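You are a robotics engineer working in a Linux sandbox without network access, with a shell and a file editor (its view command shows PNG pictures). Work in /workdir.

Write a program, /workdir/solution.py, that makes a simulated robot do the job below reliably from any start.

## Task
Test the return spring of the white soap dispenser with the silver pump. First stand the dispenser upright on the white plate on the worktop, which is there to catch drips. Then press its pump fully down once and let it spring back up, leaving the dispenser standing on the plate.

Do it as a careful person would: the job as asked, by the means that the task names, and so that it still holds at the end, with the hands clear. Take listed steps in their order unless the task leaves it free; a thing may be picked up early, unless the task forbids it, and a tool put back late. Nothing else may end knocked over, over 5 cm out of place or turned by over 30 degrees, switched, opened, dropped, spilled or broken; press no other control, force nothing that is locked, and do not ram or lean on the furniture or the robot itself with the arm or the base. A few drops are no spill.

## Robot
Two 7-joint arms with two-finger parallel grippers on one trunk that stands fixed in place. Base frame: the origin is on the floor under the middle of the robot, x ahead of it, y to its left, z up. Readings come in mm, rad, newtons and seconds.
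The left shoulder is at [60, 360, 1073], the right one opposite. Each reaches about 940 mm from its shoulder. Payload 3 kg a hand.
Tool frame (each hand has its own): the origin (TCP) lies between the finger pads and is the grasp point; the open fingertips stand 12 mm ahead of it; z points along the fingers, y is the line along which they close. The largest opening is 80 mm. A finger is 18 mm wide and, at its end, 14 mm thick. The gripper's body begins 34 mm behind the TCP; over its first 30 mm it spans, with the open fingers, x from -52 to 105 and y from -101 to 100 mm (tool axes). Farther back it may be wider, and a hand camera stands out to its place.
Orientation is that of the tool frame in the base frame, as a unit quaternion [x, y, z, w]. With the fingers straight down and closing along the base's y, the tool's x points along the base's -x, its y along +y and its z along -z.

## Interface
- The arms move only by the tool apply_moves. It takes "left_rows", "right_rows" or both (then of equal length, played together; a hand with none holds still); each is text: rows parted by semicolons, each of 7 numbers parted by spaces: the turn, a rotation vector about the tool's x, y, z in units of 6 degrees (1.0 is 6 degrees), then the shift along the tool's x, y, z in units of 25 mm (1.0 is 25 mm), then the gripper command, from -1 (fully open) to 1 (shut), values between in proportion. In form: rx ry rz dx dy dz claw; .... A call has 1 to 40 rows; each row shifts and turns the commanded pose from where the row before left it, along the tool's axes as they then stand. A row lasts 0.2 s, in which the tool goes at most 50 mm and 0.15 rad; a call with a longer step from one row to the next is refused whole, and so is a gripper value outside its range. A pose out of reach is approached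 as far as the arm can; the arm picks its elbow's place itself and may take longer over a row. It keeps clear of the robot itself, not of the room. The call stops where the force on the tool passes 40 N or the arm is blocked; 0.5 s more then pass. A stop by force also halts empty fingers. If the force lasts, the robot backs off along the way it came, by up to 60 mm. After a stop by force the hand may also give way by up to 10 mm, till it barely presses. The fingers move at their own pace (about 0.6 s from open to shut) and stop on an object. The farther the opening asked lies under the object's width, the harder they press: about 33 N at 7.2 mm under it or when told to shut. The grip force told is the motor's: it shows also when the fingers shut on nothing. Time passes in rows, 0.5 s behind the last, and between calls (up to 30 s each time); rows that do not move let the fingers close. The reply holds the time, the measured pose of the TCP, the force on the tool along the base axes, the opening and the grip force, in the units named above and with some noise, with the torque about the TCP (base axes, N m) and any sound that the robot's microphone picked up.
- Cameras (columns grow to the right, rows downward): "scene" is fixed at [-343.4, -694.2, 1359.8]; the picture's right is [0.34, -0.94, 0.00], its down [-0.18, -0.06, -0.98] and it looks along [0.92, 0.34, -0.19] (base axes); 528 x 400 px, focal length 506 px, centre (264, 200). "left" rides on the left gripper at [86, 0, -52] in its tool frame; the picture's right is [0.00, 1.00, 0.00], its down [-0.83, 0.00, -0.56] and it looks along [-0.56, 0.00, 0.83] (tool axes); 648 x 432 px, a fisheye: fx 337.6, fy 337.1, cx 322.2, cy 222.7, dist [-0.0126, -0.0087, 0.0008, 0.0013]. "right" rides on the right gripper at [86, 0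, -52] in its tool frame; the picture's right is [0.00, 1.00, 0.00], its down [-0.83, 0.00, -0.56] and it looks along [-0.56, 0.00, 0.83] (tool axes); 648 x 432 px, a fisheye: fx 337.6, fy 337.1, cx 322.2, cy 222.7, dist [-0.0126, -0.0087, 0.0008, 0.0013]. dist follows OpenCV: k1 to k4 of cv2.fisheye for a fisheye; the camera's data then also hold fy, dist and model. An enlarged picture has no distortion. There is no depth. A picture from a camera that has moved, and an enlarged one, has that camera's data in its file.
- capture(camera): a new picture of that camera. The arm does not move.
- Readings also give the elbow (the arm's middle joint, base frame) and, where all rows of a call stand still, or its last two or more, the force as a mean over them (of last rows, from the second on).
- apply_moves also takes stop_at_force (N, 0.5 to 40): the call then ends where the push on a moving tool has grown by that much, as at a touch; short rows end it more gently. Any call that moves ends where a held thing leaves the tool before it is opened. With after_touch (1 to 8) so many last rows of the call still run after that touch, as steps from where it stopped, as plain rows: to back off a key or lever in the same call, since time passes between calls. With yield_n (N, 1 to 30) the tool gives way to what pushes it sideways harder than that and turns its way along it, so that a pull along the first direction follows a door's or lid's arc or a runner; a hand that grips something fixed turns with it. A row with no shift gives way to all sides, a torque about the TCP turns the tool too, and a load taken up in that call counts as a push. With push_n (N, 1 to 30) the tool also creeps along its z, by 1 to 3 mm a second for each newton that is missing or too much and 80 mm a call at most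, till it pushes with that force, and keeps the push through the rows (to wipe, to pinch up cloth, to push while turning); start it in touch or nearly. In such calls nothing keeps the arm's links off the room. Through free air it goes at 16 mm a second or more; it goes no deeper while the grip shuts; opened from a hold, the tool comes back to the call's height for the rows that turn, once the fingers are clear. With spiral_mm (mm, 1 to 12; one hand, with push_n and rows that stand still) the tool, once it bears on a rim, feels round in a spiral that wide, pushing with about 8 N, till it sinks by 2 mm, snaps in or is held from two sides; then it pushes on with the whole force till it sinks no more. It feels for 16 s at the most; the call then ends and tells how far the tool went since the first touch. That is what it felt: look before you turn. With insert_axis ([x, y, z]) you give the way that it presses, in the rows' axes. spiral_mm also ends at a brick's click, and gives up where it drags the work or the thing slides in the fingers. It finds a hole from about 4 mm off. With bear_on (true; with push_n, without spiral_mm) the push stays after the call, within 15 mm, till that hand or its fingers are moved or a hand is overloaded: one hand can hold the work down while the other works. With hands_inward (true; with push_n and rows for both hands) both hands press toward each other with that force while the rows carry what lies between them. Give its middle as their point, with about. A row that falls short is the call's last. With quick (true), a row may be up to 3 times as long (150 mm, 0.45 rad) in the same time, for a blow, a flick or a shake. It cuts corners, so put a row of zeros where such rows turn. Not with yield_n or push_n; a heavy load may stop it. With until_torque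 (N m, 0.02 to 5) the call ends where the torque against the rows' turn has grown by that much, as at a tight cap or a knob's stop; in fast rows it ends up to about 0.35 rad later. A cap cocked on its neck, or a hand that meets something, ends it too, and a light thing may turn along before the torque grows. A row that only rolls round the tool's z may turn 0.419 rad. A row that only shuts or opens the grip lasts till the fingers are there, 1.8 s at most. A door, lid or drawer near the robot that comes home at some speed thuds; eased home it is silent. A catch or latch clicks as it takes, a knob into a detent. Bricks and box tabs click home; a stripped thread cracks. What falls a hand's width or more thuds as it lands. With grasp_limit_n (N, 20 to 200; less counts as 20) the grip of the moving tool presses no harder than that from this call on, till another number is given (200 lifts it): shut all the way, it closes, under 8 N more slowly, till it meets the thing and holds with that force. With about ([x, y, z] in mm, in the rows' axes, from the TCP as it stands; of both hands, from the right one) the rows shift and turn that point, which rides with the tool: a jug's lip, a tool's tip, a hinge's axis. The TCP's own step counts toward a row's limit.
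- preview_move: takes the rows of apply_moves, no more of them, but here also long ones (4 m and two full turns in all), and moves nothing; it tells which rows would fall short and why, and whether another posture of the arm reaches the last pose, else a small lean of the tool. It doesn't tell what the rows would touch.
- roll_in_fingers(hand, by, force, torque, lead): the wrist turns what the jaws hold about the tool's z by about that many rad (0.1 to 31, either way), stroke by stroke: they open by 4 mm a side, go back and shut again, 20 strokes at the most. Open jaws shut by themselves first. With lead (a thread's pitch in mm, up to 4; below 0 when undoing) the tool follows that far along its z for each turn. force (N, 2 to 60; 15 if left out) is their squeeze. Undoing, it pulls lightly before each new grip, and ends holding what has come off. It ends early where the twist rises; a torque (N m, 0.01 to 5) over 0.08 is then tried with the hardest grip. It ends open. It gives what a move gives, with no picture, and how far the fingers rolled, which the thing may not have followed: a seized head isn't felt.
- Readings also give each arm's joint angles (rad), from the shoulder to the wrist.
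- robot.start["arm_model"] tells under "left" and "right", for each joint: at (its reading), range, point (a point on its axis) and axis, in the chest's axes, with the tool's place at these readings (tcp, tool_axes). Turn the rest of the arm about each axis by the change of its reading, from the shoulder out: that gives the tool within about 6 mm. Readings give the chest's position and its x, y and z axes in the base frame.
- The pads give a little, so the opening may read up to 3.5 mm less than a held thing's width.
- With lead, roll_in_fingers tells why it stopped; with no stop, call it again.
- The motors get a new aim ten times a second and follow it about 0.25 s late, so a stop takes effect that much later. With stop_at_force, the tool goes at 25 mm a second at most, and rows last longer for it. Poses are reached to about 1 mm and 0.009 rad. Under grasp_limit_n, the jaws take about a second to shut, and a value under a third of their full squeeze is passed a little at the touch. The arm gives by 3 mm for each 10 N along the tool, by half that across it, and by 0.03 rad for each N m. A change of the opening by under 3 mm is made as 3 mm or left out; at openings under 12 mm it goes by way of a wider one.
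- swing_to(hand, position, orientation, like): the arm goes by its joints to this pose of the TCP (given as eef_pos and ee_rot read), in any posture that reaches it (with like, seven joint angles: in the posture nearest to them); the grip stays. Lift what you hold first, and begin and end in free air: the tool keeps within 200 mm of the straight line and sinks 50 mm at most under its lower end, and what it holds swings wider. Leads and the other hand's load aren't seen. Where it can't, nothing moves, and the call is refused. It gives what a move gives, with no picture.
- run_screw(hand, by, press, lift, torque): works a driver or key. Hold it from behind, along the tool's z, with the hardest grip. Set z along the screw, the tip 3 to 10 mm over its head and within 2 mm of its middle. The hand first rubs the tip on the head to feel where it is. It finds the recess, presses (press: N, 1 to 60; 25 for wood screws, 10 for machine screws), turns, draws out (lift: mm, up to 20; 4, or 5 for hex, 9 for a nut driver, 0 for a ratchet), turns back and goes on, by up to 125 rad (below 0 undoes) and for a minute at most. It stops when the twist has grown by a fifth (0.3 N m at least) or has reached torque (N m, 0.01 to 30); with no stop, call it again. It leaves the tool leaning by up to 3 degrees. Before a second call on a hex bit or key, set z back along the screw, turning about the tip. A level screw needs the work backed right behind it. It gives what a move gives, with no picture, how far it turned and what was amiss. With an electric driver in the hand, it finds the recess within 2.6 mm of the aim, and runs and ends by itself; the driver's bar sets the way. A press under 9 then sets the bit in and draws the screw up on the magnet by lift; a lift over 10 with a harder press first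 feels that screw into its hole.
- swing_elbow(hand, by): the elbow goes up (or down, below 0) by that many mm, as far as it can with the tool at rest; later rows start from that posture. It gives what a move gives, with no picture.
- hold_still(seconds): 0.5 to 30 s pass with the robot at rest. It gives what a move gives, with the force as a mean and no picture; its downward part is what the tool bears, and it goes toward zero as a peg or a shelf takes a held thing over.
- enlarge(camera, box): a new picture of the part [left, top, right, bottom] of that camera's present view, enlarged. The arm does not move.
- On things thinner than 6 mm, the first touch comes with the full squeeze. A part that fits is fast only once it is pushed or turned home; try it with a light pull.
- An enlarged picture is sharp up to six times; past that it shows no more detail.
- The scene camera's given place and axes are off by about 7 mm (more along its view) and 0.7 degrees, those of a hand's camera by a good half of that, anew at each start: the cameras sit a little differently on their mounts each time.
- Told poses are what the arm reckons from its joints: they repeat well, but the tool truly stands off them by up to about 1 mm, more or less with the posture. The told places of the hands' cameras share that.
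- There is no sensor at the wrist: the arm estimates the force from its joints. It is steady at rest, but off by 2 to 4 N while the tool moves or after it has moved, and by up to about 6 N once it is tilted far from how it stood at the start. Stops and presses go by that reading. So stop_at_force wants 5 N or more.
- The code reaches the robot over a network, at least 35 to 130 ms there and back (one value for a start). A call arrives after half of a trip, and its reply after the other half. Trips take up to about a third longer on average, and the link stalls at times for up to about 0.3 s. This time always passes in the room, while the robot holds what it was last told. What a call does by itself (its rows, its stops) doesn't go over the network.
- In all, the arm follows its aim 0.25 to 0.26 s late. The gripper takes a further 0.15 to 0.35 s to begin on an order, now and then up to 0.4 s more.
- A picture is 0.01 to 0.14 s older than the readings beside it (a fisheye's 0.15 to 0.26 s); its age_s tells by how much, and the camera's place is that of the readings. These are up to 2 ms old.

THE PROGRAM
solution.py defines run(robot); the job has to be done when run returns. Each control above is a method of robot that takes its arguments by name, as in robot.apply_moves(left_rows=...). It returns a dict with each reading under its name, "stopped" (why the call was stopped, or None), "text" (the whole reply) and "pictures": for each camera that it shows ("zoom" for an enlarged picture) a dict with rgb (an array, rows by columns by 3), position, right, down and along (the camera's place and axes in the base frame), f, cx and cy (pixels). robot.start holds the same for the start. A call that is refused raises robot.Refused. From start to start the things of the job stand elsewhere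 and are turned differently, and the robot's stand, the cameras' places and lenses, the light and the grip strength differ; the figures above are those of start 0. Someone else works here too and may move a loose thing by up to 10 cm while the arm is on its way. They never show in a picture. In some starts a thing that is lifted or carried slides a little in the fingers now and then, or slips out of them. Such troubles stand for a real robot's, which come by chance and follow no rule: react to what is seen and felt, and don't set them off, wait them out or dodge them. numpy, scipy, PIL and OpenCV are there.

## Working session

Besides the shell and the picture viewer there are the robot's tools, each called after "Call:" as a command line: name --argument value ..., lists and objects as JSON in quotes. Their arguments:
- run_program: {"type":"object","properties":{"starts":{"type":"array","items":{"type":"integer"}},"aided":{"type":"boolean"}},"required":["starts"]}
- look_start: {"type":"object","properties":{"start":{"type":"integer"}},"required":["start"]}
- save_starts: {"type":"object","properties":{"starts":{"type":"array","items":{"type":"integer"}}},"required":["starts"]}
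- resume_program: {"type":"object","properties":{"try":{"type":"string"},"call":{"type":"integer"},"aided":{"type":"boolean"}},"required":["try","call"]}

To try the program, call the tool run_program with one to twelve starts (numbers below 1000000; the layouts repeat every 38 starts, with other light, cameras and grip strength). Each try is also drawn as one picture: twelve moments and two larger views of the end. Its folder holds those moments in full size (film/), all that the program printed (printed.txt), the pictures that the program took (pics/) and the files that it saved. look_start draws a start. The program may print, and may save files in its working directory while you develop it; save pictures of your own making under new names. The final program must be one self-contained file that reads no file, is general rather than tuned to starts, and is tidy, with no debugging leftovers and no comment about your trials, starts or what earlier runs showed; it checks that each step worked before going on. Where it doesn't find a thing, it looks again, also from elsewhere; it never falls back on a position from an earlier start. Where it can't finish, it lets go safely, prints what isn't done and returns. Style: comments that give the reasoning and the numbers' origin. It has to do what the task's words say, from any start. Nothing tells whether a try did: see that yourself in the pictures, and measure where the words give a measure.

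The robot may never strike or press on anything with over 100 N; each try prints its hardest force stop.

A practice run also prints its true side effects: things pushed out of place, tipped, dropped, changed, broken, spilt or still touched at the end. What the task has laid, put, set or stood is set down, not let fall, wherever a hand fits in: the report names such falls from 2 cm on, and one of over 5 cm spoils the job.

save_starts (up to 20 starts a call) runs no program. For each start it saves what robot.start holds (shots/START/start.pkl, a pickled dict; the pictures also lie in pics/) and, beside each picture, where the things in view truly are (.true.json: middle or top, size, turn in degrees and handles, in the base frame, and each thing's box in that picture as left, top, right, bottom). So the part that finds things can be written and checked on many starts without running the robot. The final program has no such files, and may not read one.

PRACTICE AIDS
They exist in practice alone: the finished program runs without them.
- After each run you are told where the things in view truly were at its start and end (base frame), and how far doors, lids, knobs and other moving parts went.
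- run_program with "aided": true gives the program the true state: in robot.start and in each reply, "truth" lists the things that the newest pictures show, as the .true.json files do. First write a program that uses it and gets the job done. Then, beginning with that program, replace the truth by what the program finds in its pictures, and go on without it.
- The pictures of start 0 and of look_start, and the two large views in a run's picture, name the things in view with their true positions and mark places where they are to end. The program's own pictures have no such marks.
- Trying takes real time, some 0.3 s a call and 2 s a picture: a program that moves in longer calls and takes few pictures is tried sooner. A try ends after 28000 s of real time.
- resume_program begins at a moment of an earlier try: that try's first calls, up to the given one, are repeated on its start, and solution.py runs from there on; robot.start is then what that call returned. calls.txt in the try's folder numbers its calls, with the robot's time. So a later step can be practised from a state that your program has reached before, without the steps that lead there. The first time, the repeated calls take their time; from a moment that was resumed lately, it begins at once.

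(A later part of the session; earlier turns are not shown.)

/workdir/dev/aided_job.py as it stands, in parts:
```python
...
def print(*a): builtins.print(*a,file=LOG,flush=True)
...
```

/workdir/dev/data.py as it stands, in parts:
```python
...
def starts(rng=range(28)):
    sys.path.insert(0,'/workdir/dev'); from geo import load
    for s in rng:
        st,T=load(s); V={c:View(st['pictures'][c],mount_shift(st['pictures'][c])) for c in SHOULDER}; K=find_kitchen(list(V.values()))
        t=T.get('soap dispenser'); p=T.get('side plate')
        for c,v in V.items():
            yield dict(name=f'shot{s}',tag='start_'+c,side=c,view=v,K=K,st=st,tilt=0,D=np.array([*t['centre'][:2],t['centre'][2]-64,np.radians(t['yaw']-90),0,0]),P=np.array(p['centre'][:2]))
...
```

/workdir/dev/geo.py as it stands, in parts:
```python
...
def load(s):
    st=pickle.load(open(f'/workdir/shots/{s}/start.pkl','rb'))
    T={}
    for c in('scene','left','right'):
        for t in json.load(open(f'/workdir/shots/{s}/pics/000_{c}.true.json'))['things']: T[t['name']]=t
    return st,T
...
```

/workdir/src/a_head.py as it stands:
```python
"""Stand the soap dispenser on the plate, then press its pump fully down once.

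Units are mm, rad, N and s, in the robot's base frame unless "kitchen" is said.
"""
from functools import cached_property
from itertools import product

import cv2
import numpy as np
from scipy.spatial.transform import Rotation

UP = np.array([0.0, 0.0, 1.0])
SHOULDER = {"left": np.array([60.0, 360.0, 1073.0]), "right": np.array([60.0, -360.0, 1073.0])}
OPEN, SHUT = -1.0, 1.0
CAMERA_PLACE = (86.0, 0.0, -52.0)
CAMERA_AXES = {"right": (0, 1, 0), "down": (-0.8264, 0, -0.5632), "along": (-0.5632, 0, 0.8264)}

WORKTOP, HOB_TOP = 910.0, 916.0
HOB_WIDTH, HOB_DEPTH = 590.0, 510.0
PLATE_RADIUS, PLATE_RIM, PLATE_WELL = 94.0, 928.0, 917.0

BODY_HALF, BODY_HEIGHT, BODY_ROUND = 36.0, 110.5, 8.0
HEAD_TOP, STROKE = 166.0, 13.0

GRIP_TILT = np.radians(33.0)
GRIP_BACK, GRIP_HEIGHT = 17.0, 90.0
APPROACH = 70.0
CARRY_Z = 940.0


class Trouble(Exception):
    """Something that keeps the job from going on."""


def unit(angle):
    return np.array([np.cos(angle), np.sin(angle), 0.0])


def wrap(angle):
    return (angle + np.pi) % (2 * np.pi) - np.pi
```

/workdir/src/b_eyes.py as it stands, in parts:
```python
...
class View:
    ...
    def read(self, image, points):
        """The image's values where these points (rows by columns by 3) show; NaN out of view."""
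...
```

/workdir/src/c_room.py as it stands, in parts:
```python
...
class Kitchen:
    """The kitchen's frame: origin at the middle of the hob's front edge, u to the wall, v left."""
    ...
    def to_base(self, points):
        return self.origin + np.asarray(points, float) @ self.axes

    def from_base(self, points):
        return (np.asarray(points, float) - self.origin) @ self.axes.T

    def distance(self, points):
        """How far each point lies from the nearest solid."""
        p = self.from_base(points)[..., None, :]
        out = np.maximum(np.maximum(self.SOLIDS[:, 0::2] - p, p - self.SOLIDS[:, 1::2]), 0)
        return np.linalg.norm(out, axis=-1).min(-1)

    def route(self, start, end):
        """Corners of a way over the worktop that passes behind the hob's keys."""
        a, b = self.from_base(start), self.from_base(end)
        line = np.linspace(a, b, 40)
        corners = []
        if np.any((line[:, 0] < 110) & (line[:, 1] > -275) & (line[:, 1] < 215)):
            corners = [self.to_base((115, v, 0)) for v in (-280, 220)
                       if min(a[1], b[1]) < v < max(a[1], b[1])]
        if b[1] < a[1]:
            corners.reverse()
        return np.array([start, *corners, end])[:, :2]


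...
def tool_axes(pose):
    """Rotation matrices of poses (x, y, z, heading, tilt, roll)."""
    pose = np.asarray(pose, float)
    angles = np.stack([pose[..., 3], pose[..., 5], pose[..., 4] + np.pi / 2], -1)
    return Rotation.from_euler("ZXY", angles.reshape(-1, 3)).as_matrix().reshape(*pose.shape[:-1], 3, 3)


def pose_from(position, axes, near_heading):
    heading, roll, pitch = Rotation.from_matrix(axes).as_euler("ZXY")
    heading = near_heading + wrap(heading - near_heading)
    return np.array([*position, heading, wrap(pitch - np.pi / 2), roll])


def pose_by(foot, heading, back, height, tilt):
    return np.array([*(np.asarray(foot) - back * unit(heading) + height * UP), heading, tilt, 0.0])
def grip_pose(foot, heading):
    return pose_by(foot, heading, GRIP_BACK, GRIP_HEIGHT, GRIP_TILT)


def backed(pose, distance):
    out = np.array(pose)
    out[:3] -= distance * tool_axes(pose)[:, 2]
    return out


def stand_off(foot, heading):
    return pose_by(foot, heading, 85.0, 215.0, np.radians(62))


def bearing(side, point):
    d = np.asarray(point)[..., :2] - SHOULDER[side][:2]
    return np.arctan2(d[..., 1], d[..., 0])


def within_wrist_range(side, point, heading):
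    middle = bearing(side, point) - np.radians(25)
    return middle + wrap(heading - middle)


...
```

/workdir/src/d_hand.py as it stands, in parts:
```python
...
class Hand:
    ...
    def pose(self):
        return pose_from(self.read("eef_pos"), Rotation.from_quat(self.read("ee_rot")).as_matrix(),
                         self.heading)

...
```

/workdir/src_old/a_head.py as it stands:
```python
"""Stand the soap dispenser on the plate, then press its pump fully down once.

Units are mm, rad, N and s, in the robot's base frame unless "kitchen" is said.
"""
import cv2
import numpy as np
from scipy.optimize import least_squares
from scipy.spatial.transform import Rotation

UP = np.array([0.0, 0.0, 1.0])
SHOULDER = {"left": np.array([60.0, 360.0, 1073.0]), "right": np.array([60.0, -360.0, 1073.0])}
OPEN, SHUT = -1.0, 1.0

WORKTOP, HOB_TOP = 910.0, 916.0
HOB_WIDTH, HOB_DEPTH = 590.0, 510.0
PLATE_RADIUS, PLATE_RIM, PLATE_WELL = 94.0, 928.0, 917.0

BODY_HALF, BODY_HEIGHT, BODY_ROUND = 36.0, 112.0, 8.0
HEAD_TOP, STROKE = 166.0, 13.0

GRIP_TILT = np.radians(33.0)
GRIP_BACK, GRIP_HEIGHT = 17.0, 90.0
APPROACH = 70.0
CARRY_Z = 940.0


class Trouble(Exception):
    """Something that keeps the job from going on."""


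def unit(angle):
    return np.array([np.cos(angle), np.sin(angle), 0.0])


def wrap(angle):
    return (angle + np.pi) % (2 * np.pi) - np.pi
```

```bash
cd /workdir; python - <<'EOF'
s=open('src/c_room.py').read()
a=s.index('def within_wrist_range(')
s=s[:a]+'''def inward_heading(side, point, inward):
    """The heading that is turned by `inward` from the arm's bearing toward the other arm."""
    return bearing(side, point) + INWARD[side] * inward


def sample(path, step=40.0, turn=0.15):
    out = [np.asarray(path[0], float)]
    for end in path[1:]:
        start = out[-1]
        n = max(np.linalg.norm(end[:3] - start[:3]) / step, np.linalg.norm(end[3:] - start[3:]) / turn)
        out.extend(np.linspace(start, end, max(1, int(np.ceil(n))) + 1)[1:])
    return np.array(out)


def park_pose(side):
    heading = -INWARD[side] * np.radians(10)
    return np.array([*(SHOULDER[side] + 270 * unit(heading))[:2], 1270, heading, np.pi / 2, 0])


def survey_pose(side, point):
    heading = bearing(side, point)
    reach = np.clip(np.linalg.norm((point - SHOULDER[side])[:2]) - 130, 290, 660)
    return np.array([*(SHOULDER[side] + reach * unit(heading))[:2], 1230, heading, np.radians(84), 0])


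# ---------------------------------------------------------------- rehearsing

class Arm:
    """An arm's joints, to rehearse paths before the real arm takes one."""

    HAND_BALLS = np.array(
        [(0, y, z, 26) for y in (-80, -40, 0, 40, 80) for z in (-55, -90)]
        + [(0, -46, -5, 18), (0, 46, -5, 18), (95, 0, -68, 20), (-40, 0, -64, 25),
           (0, 0, -135, 60), (0, 0, -200, 50), (0, 0, -245, 50)], float)

    def __init__(self, side, start):
        model = start["arm_model"][side]
        chest, chest_axes = np.array(start["chest position"]), np.array(start["chest axes"])
        self.at = np.array(model["at"])
        self.low, self.high = np.array(model["range"]).T
        self.points = chest + np.array(model["point"]) @ chest_axes
        self.hinges = np.array(model["axis"]) @ chest_axes
        self.tcp = chest + np.array(model["tcp"]) @ chest_axes
        self.axes = (np.array(model["tool_axes"]) @ chest_axes).T

    def links(self, angles):
        """For each posture: the TCP, the tool's axes, and each joint's point and hinge."""
        turn, shift = np.tile(np.eye(3), (len(angles), 1, 1)), np.zeros((len(angles), 3))
        points, hinges = [], []
        for point, hinge, change in zip(self.points, self.hinges, (angles - self.at).T):
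            points.append(turn @ point + shift)
            hinges.append(turn @ hinge)
            turn = turn @ Rotation.from_rotvec(np.outer(change, hinge)).as_matrix()
            shift = points[-1] - turn @ point
        return turn @ self.tcp + shift, turn @ self.axes, np.stack(points, 1), np.stack(hinges, 1)

    def step(self, angles, poses):
        """The postures one least-squares step nearer to the poses, and how far off these were."""
        tcp, axes, points, hinges = self.links(angles)
        turn = Rotation.from_matrix(tool_axes(poses) @ axes.transpose(0, 2, 1), assume_valid=True) \\
            if False else Rotation.from_matrix(tool_axes(poses) @ axes.transpose(0, 2, 1))
        error = np.hstack([(poses[:, :3] - tcp) / 300, turn.as_rotvec()])
        effects = np.concatenate([np.cross(hinges, tcp[:, None] - points) / 300, hinges], 2)
        for _ in range(2):
            normal = effects.transpose(0, 2, 1) @ effects + 2e-4 * np.eye(6)
            moved = angles + (effects @ np.linalg.solve(normal, error[..., None]))[..., 0].clip(-0.4, 0.4)
            effects = effects * ((moved > self.low) & (moved < self.high))[..., None]
        return moved.clip(self.low, self.high), 300 * np.linalg.norm(error, axis=1)

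    def strain(self, angles, kitchen):
        """How badly each posture suits the arm: 0 is easy, about 1 is at some limit."""
        tcp, axes, points, _ = self.links(angles)
        balls = tcp[:, None] + self.HAND_BALLS[:, :3] @ axes.transpose(0, 2, 1)
        elbow, wrist = points[:, 3], points[:, 5]
        forearm = np.linspace(elbow, wrist, 5, axis=1)
        gap = np.minimum((kitchen.distance(balls) - self.HAND_BALLS[:, 3]).min(1),
                         kitchen.distance(forearm).min(1) - 62)
        shares = [np.minimum(angles - self.low, self.high - angles).min(1) / 0.3,
                  np.abs(angles[:, 5]) / 0.3,
                  (angles[:, 3] - 0.47) / 0.4,
                  (np.linalg.norm(elbow[:, :2], axis=1) - 180) / 100,
                  (gap - 8) / 20]
        return np.where(gap < 8, np.inf, np.sum(np.clip(1 - np.array(shares), 0, None) ** 2, 0))

    def rehearse(self, angles, paths, kitchen):
        """The strain along each path from these joint angles on; infinite if it can't be followed."""
        paths = [sample(path, 30, 0.1) for path in paths]
        angles = np.tile(angles, (len(paths), 1))
        strains = []
        for index in range(max(map(len, paths))):
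            poses = np.array([path[min(index, len(path) - 1)] for path in paths])
            for _ in range(3):
                angles, off = self.step(angles, poses)
            strains.append(np.where(off < 3, self.strain(angles, kitchen), np.inf))
        return np.max(strains, 0) + np.mean(strains, 0), angles
'''
s=s.replace(''', assume_valid=True) \\
            if False else Rotation.from_matrix(tool_axes(poses) @ axes.transpose(0, 2, 1))''',')')
open('src/c_room.py','w').write(s)
s=open('src/a_head.py').read()
s=s.replace("OPEN, SHUT =",'INWARD = {"left": -1, "right": 1}\nOPEN, SHUT =').replace("PLATE_RADIUS, PLATE_RIM, PLATE_WELL = 94.0","PLATE_RADIUS, PLATE_RIM, PLATE_WELL = 95.0")
open('src/a_head.py','w').write(s)
EOF
cat > /tmp/cov.py <<'EOF'
exec(open('/workdir/dev/data.py').read())
from geo import load
import os
if not os.path.exists('/tmp/lay.pkl'):
    L=[]
    for e in starts():
        if e['side']=='left': L.append((e['name'],e['K'].origin,e['K'].angle,e['D'],e['P']))
    pickle.dump(L,open('/tmp/lay.pkl','wb'))
L=pickle.load(open('/tmp/lay.pkl','rb')); st,_=load(0); ARM={s:Arm(s,st) for s in SHOULDER}
K0=Kitchen((3000,0),0); Q={}
for s in SHOULDER:
    p=pose_from(np.array(st[s+'_eef_pos']),Rotation.from_quat(st[s+'_ee_rot']).as_matrix(),0)
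    Q[s]=ARM[s].rehearse(np.array(st[s+'_joint angles']),[[p,park_pose(s)]],K0)[1][0]
def grips(K,foot,spout):
    out=[]
    for s in SHOULDER:
        if np.linalg.norm((foot-SHOULDER[s])[:2])>1000: continue
        inw=np.radians(45)+wrap(INWARD[s]*(spout+np.radians([0,90,-90])-bearing(s,foot))-np.radians(45))
        H=inward_heading(s,foot,inw)
        c,_=ARM[s].rehearse(Q[s],[[park_pose(s),stand_off(foot,h),backed(grip_pose(foot,h),70),grip_pose(foot,h),grip_pose(foot+20*UP,h)] for h in H],K)
        out+=[(ci,s[0],int(np.degrees(i))) for ci,i in zip(c,inw)]
    return sorted(out)
if __name__=='__main__':
    print(ARM['left'].points.round(),Q)
    for n,o,a,D,P in L:
        K=Kitchen(o,a); t=time.time(); g=grips(K,D[:3],D[3]); print(n,int(np.degrees(a)),o[:2].round(),D[:2],[(round(float(c),2),s,i) for c,s,i in g if c<9])
    print(time.time()-t)
EOF
python /tmp/cov.py
```

```text
[[  60.  360. 1073.]
 [  60.  360. 1073.]
 [  77.  346. 1388.]
 [ 138.  291. 1383.]
 [ 420.   36. 1482.]
 [ 420.   36. 1482.]
 [ 485.  -24. 1375.]] {'left': array([ 0.42, -0.94, -0.31,  2.28, -0.25,  1.77,  0.36]), 'right': array([-0.08, -0.87, -0.05,  2.29, -0.04,  1.71,  0.06])}
shot0 0 [ 623. -175.] [ 699. -719.] [(0.91, 'r', -67)]
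shot1 0 [ 521. -127.] [ 665. -604.] []
shot2 44 [529. 352.] [767.  47.] [(0.0, 'r', 43), (0.1, 'r', -46), (0.85, 'l', -6)]
shot3 45 [529. 281.] [795.   2.] [(0.0, 'r', 36), (0.17, 'r', -53), (0.92, 'l', 1)]
shot4 0 [ 571. -179.] [ 743. -764.] [(0.23, 'r', 16)]
shot5 44 [533. 281.] [834. -65.] [(0.0, 'l', -38), (0.99, 'r', -10)]
shot6 0 [ 571. -179.] [ 676. -730.] [(0.11, 'r', 40), (0.88, 'r', -49)]
shot7 0 [ 625. -175.] [ 738. -678.] [(0.11, 'r', 55), (0.59, 'r', -34)]
shot8 0 [ 573. -177.] [ 724. -661.] [(0.11, 'r', 52), (0.85, 'r', -37)]
shot9 45 [529. 285.] [886.  46.] [(1.12, 'l', -10)]
shot10 44 [527. 281.] [904. 158.] [(0.11, 'l', 37), (0.44, 'l', -52)]
shot11 44 [494. 319.] [859. -81.] [(0.0, 'r', 46), (0.11, 'r', -43), (1.3, 'l', -4)]
shot12 45 [567. 321.] [908. 100.] [(1.18, 'l', -8)]
shot13 0 [ 521. -125.] [ 612. -488.] [(0.11, 'r', 75)]
shot14 0 [ 627. -175.] [ 784. -620.] [(0.37, 'r', -49)]
shot15 0 [ 623. -175.] [ 687. -721.] [(0.11, 'r', 79)]
shot16 0 [ 523. -177.] [ 507. -621.] [(0.99, 'r', 24), (1.54, 'r', -65)]
shot17 0 [ 623. -223.] [ 784. -663.] [(0.11, 'r', 38)]
shot18 0 [ 621. -179.] [ 617. -761.] [(0.11, 'r', 99), (1.31, 'r', -80)]
shot19 0 [ 573. -233.] [ 693. -680.] [(0.13, 'r', 96)]
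shot20 44 [531. 277.] [884.  62.] [(0.93, 'l', 0)]
shot21 0 [ 521. -181.] [ 664. -665.] [(0.11, 'r', 99)]
shot22 0 [ 525. -125.] [ 725. -491.] [(0.12, 'r', 18), (1.58, 'r', -71)]
shot23 0 [ 615. -227.] [ 741. -661.] [(0.11, 'r', 56)]
shot24 0 [ 525. -231.] [ 525. -611.] [(0.11, 'r', 88)]
shot25 0 [ 573. -181.] [ 639. -696.] []
shot26 0 [ 521. -233.] [ 552. -665.] []
shot27 0 [ 523. -131.] [ 576. -526.] [(0.11, 'r', 69), (1.51, 'r', -20)]
0.04102158546447754
```

```bash
cd /workdir; cat > /tmp/t.py <<'EOF'
__name__='x'; exec(open('/tmp/cov.py').read())
for i in(1,25,26):
    n,o,a,D,P=L[i]; K=Kitchen(o,a); foot=D[:3]; s='right'; A=ARM[s]
    inw=np.radians(45)+wrap(INWARD[s]*(D[3]+np.radians([0,90,-90])-bearing(s,foot))-np.radians(45))
    for h,iw in zip(inward_heading(s,foot,inw),inw):
        q=Q[s][None]; bad=None
        for p in sample([park_pose(s),stand_off(foot,h),backed(grip_pose(foot,h),70),grip_pose(foot,h)],30,.1):
            for _ in range(3): q,off=A.step(q,p[None])
            if not bad and (off[0]>3 or not np.isfinite(A.strain(q,K)[0])): bad=1; print(n,int(np.degrees(iw)),p,off,A.strain(q,K),q[0])
        print('   end',off,q[0])
EOF
python /tmp/t.py
```

```text
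shot1 -77 [ 657.57 -513.39 1133.53   -1.64    1.11    0.  ] [0.01] [inf] [-0.42  0.16  0.32  1.75 -0.54  1.26  1.71]
   end [0.] [ 0.37  0.5  -0.58  1.82 -0.85  1.09  2.06]
shot1 12 [ 588.7  -591.91 1052.6    -0.16    0.66    0.  ] [9.59] [0.82] [ 1.1  -0.12 -1.39  2.27  1.9   0.03 -2.07]
   end [0.07] [ 0.78  0.49 -1.2   2.18  2.21  0.52 -1.99]
shot1 192 [ 616.75 -551.54 1170.31    2.      1.23    0.  ] [0.01] [inf] [ 0.29  0.37 -0.88  1.43  0.47  1.76 -2.57]
   end [183.34] [-0.04  1.3   0.04  0.23 -0.47  2.57 -3.41]
shot25 210 [ 630.33 -627.97 1159.12    2.36    1.2     0.  ] [0.03] [inf] [-0.    0.68 -0.85  0.99  0.53  2.02 -3.03]
   end [249.7] [-0.72  1.51  1.88  0.48 -1.83  2.67 -3.34]
shot25 -59 [ 639.   -620.29 1038.12   -1.57    0.58    0.  ] [5.57] [0.84] [ 0.06  0.27 -0.3   1.98 -1.14  1.02  2.05]
   end [0.] [-0.01  0.37 -0.35  1.94 -1.18  0.88  2.07]
shot25 120 [ 639.   -781.   1125.      1.57    1.08    0.  ] [182.08] [1.65] [-0.69  1.1  -0.58  0.36  0.97  2.25 -2.29]
   end [0.13] [-0.77  1.33 -0.12  0.24  0.93  2.21 -2.08]
shot26 100 [ 495.45 -699.36 1144.33    1.02    1.15    0.  ] [10.57] [0.] [ 0.98 -0.16 -1.71  1.87  0.27  1.33 -1.82]
   end [0.] [ 1.35 -0.85 -1.96  1.8   0.18  1.28 -1.92]
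shot26 190 [ 580.44 -647.37 1149.17    2.28    1.16    0.  ] [0.01] [inf] [ 0.13  0.6  -1.02  1.25  0.53  1.96 -3.09]
   end [46.27] [-0.38  1.15 -0.37  0.52  0.08  2.47 -3.46]
shot26 10 [ 536.13 -658.91 1000.     -0.37    0.58    0.  ] [3.72] [0.97] [ 1.38 -0.33 -2.    2.63 -0.11 -0.57 -0.3 ]
   end [3.72] [ 1.38 -0.33 -2.    2.63 -0.11 -0.57 -0.3 ]
```

```bash
cd /workdir; python - <<'EOF'
s=open('src/c_room.py').read()
a=s.index('def survey_pose('); b=s.index('# ---------------------------------------------------------------- rehearsing')
s=s[:a]+'''def survey_pose(side, point, inward):
    heading = inward_heading(side, point, inward)
    spot = point - 130 * unit(heading)
    reach = np.clip(np.linalg.norm((spot - SHOULDER[side])[:2]), 290, 660)
    x, y, _ = SHOULDER[side] + reach * unit(bearing(side, spot))
    return np.array([x, y, 1230, heading, np.radians(84), 0])


'''+s[b:]
a=s.index('    def strain(self')
s=s[:a]+'''    def settle(self, angles, poses, steps):
        """The postures that reach the poses from these angles on, and which of them do."""
        angles, open_ = np.array(angles), np.arange(len(angles))
        for _ in range(steps):
            angles[open_], off = self.step(angles[open_], poses[open_])
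            open_ = open_[off > 2]
            if not len(open_):
                break
        return angles, ~np.isin(np.arange(len(angles)), open_)

    def postures(self, pose):
        """Postures for one pose, with the elbow upright or leaning to either side."""
        ahead = INWARD[self.side] * bearing(self.side, pose)
        twist = ahead - INWARD[self.side] * pose[3]
        seeds = [(ahead - 0.8 * lean, 0.5, lean, 1.6, 0, 1.2, twist) for lean in (0, 0.5, -0.5, 1, -1)]
        angles, reached = self.settle(seeds, np.tile(pose, (len(seeds), 1)), 30)
        return angles[reached]

    def clearance(self, angles, kitchen):
        """For each posture: the arm's gap to the furniture, and the hand's lowest point."""
        tcp, axes, points, _ = self.links(angles)
        balls = tcp[:, None] + self.HAND_BALLS[:, :3] @ axes.transpose(0, 2, 1)
        forearm = np.linspace(points[:, 3], points[:, 5], 5, axis=1)
        gap = np.minimum((kitchen.distance(balls) - self.HAND_BALLS[:, 3]).min(1),
                         kitchen.distance(forearm).min(1) - 62)
        return gap, (balls[..., 2] - self.HAND_BALLS[:, 3]).min(1)

    def strain(self, angles, kitchen):
        """How badly each posture suits the arm: 0 is easy, about 1 is at some limit."""
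        gap, _ = self.clearance(angles, kitchen)
        elbow = self.links(angles)[2][:, 3]
        shares = [np.minimum(angles - self.low, self.high - angles).min(1) / 0.3,
                  np.abs(angles[:, 5]) / 0.3,
                  (angles[:, 3] - 0.47) / 0.4,
                  (np.linalg.norm(elbow[:, :2], axis=1) - 180) / 100,
                  (elbow[:, 2] - 1100) / 150,
                  (gap - 8) / 20]
        return np.where(gap < 8, np.inf, np.sum(np.clip(1 - np.array(shares), 0, None) ** 2, 0))

    def rehearse(self, angles, paths, kitchen):
        """The strain along each path from its joint angles on (infinite: can't), and the last angles."""
        paths = [sample(path, 30, 0.1) for path in paths]
        lengths = np.array([len(path) for path in paths])
        angles = np.array(angles)
        worst, total = np.zeros(len(paths)), np.zeros(len(paths))
        for index in range(lengths.max()):
            live = np.flatnonzero(np.isfinite(worst) & (index < lengths))
            if not len(live):
                break
            angles[live], reached = self.settle(angles[live], np.array([paths[k][index] for k in live]), 8)
            strain = np.where(reached, self.strain(angles[live], kitchen), np.inf)
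            worst[live] = np.maximum(worst[live], strain)
            total[live] += strain
        return worst + total / lengths, angles
'''
s=s.replace('''        model = start["arm_model"][side]
''','''        self.side = side
        model = start["arm_model"][side]
''')
s=s.replace('''    def route(self, start, end):''','''    def level(self, foot, plate, margin=0.0):
        """The height of what lies under a foot point; None if there is a step within `margin` of it."""
        u, v, _ = self.from_base(foot)
        on_hob = min(u, HOB_WIDTH / 2 - abs(v))
        on_plate = PLATE_RADIUS - np.linalg.norm((foot - plate)[:2])
        if abs(on_hob) < margin or -margin < on_plate < 1.2 * margin:
            return None
        return PLATE_WELL if on_plate > 0 else HOB_TOP if on_hob > 0 else WORKTOP

    def route(self, start, end):''')
open('src/c_room.py','w').write(s)
EOF
cat > src/e_plan.py <<'EOF'


# ---------------------------------------------------------------- planning

@dataclass
class Carry:
    """One hand taking the dispenser to a foot point."""
    side: str
    posture: np.ndarray  # joint angles at the stand-off
    way: np.ndarray      # grip poses, from where it stands to over the end
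    end: np.ndarray
    cost: float


def way_between(side, kitchen, plate, start, heading, end, end_inward):
    """Grip poses, LEG apart at most, that float the dispenser from one foot point to over another."""
    corners = np.pad(kitchen.route(start, end), ((0, 0), (0, 4)))
    feet = sample(corners, LEG)[:, :3]
    near_plate = np.linalg.norm((feet - plate)[:, :2], axis=1) < PLATE_RADIUS + FOOT_RADIUS + LEG
    feet[:, 2] = np.where(near_plate, PLATE_RIM, HOB_TOP) + FLOAT
    inwards = np.linspace(INWARD[side] * (heading - bearing(side, start)), end_inward, len(feet))
    return np.array([grip_pose(start, heading)]
                    + [grip_pose(foot, inward_heading(side, foot, a)) for foot, a in zip(feet, inwards)])


def way_in(foot, heading):
    grip = grip_pose(foot, heading)
    return [stand_off(foot, heading), backed(grip, APPROACH), grip]


def carries(arms, kitchen, plate, start, spout, ends):
    """All single carries to these ends that an arm can do, the easiest first."""
    found = []
    for arm in arms:
        options = []
        for face in (0, np.pi / 2, -np.pi / 2):
            heading = in_wrist_range(arm.side, start, spout + face)
            path = way_in(start, heading)
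            postures = arm.postures(path[0])
            if not len(postures):
                continue
            costs, gripping = arm.rehearse(postures, [path] * len(postures), kitchen)
            for k, end, inward in product(np.argsort(costs)[:2], ends, END_INWARDS):
                if np.isfinite(costs[k]) and np.linalg.norm(end - SHOULDER[arm.side]) < REACH:
                    way = way_between(arm.side, kitchen, plate, start, heading, end, inward)
                    options.append((Carry(arm.side, postures[k], way, end, costs[k]), gripping[k]))
        if options:
            paths = [[*c.way, *way_in(c.end, c.way[-1, 3])[::-1]] for c, _ in options]
            costs, _ = arm.rehearse([angles for _, angles in options], paths, kitchen)
            for (carry, _), cost in zip(options, costs):
                carry.cost = max(carry.cost, cost) + 0.1 * abs(carry.way[-1, 3] - carry.way[0, 3])
            found += [carry for carry, _ in options if np.isfinite(carry.cost)]
    return sorted(found, key=lambda carry: carry.cost)


def plans(arms, kitchen, plate, start, spout):
    """The first carries of the ways to the plate, the easiest first."""
    direct = carries(arms, kitchen, plate, start, spout, [plate])
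    if direct and direct[0].cost < RELAY_COST:
        return direct
    spots = [kitchen.to_base(spot) for spot in RELAY_SPOTS]
    relays = carries(arms, kitchen, plate, start, spout,
                     [spot for spot in spots if np.linalg.norm(spot - start) > 40])
    relays = list({(c.side, *c.end, *c.way[-1]): c for c in reversed(relays)}.values())
    relays = sorted(relays, key=lambda carry: carry.cost)[:12]
    for relay in relays:
        turned = spout + relay.way[-1, 3] - relay.way[0, 3]
        onward = carries(arms, kitchen, plate, relay.end, turned, [plate])
        relay.cost += RELAY_COST + (onward[0].cost if onward else 10)
    return sorted(direct + relays, key=lambda carry: carry.cost)
EOF
python - <<'EOF'
s=open('/workdir/src/a_head.py').read()
s=s.replace("from functools","from dataclasses import dataclass\nfrom functools")
s=s.replace("CARRY_Z = 940.0\n",'''FLOAT, LEG, FOOT_RADIUS, REACH = 13.0, 50.0, 55.0, 960.0
END_INWARDS = np.radians([-65, -40, -15, 20, 45, 70, 100])
RELAY_SPOTS = [(135, v, HOB_TOP) for v in (-220, -100, 20, 140)] + [(60, -370, WORKTOP)]
RELAY_COST = 1.5
''')
open('/workdir/src/a_head.py','w').write(s)
s=open('/workdir/src/c_room.py').read()
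s=s.replace("def sample(path",'''def in_wrist_range(side, point, heading):
    """The same heading, within half a turn of the middle of the last joint's range."""
    middle = inward_heading(side, point, np.pi / 4)
    return middle + wrap(heading - middle)


def sample(path''')
s=s.replace('''def pose_from(position, axes, near_heading):
    heading, roll, pitch = Rotation.from_matrix(axes).as_euler("ZXY")
    heading = near_heading + wrap(heading - near_heading)
    return np.array([*position, heading, wrap(pitch - np.pi / 2), roll])


''','')
open('/workdir/src/c_room.py','w').write(s)
EOF
cat >> dev/data.py <<'EOF'
def pose_from(position, axes, near_heading):
    heading, roll, pitch = Rotation.from_matrix(axes).as_euler("ZXY")
    return np.array([*position, near_heading + wrap(heading - near_heading), wrap(pitch - np.pi / 2), roll])
EOF
cat > /tmp/cov.py <<'EOF'
exec(open('/workdir/dev/data.py').read()); exec(open('/workdir/src/e_plan.py').read())
from geo import load
L=pickle.load(open('/tmp/lay.pkl','rb')); st,_=load(0); ARM={s:Arm(s,st) for s in SHOULDER}
def desc(c): 
    f=lambda p:int(np.degrees(INWARD[c.side]*(p[3]-bearing(c.side,p))))
    return f'{c.side[0]} {f(c.way[0])}>{f(c.way[-1])} {"direct" if c.end[2]==917 else "relay"} {c.cost:.1f}'
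if __name__=='__main__':
    for n,o,a,D,P in L:
        K=Kitchen(o,a); t=time.time(); p=plans(list(ARM.values()),K,np.r_[P,917],D[:3],D[3]); print(n,desc(p[0]) if p else None,len(p),'%.0fs'%(time.time()-t),end='; ',flush=True)
EOF
python /tmp/cov.py
```

```text
shot0 r -68>-15 direct 0.9 3 0s; shot1 r 13>45 direct 0.7 3 0s; shot2 l -7>-41 direct 2.5 15 2s; shot3 r 37>20 relay 3.4 14 2s; shot4 r 16>20 direct 0.3 4 0s; shot5 l -39>-67 direct 2.4 14 2s; shot6 r 41>20 direct 0.2 6 0s; shot7 r 56>20 direct 0.6 6 0s; shot8 r 53>45 direct 0.2 9 0s; shot9 l -11>-40 relay 4.1 13 2s; shot10 l -53>-67 direct 2.1 14 2s; shot11 r 47>20 relay 4.2 13 3s; shot12 l -8>-41 direct 2.2 15 2s; shot13 r 76>20 relay 3.4 12 1s; shot14 r -50>-40 direct 0.7 4 0s; shot15 r 81>20 direct 0.2 4 0s; shot16 r 25>20 direct 0.4 11 0s; shot17 r 39>20 direct 0.2 6 0s; shot18 r 101>71 relay 11.7 12 1s; shot19 r 98>45 direct 0.3 12 0s; shot20 l 0>46 relay 4.2 14 2s; shot21 r 101>45 direct 0.2 4 0s; shot22 r 18>20 relay 3.0 12 2s; shot23 r 57>20 direct 0.2 4 0s; shot24 r 90>45 direct 0.2 10 0s; shot25 r -61>-40 relay 3.4 12 1s; shot26 r 102>45 direct 0.2 8 0s; shot27 r 71>20 direct 0.2 7 0s; 
```

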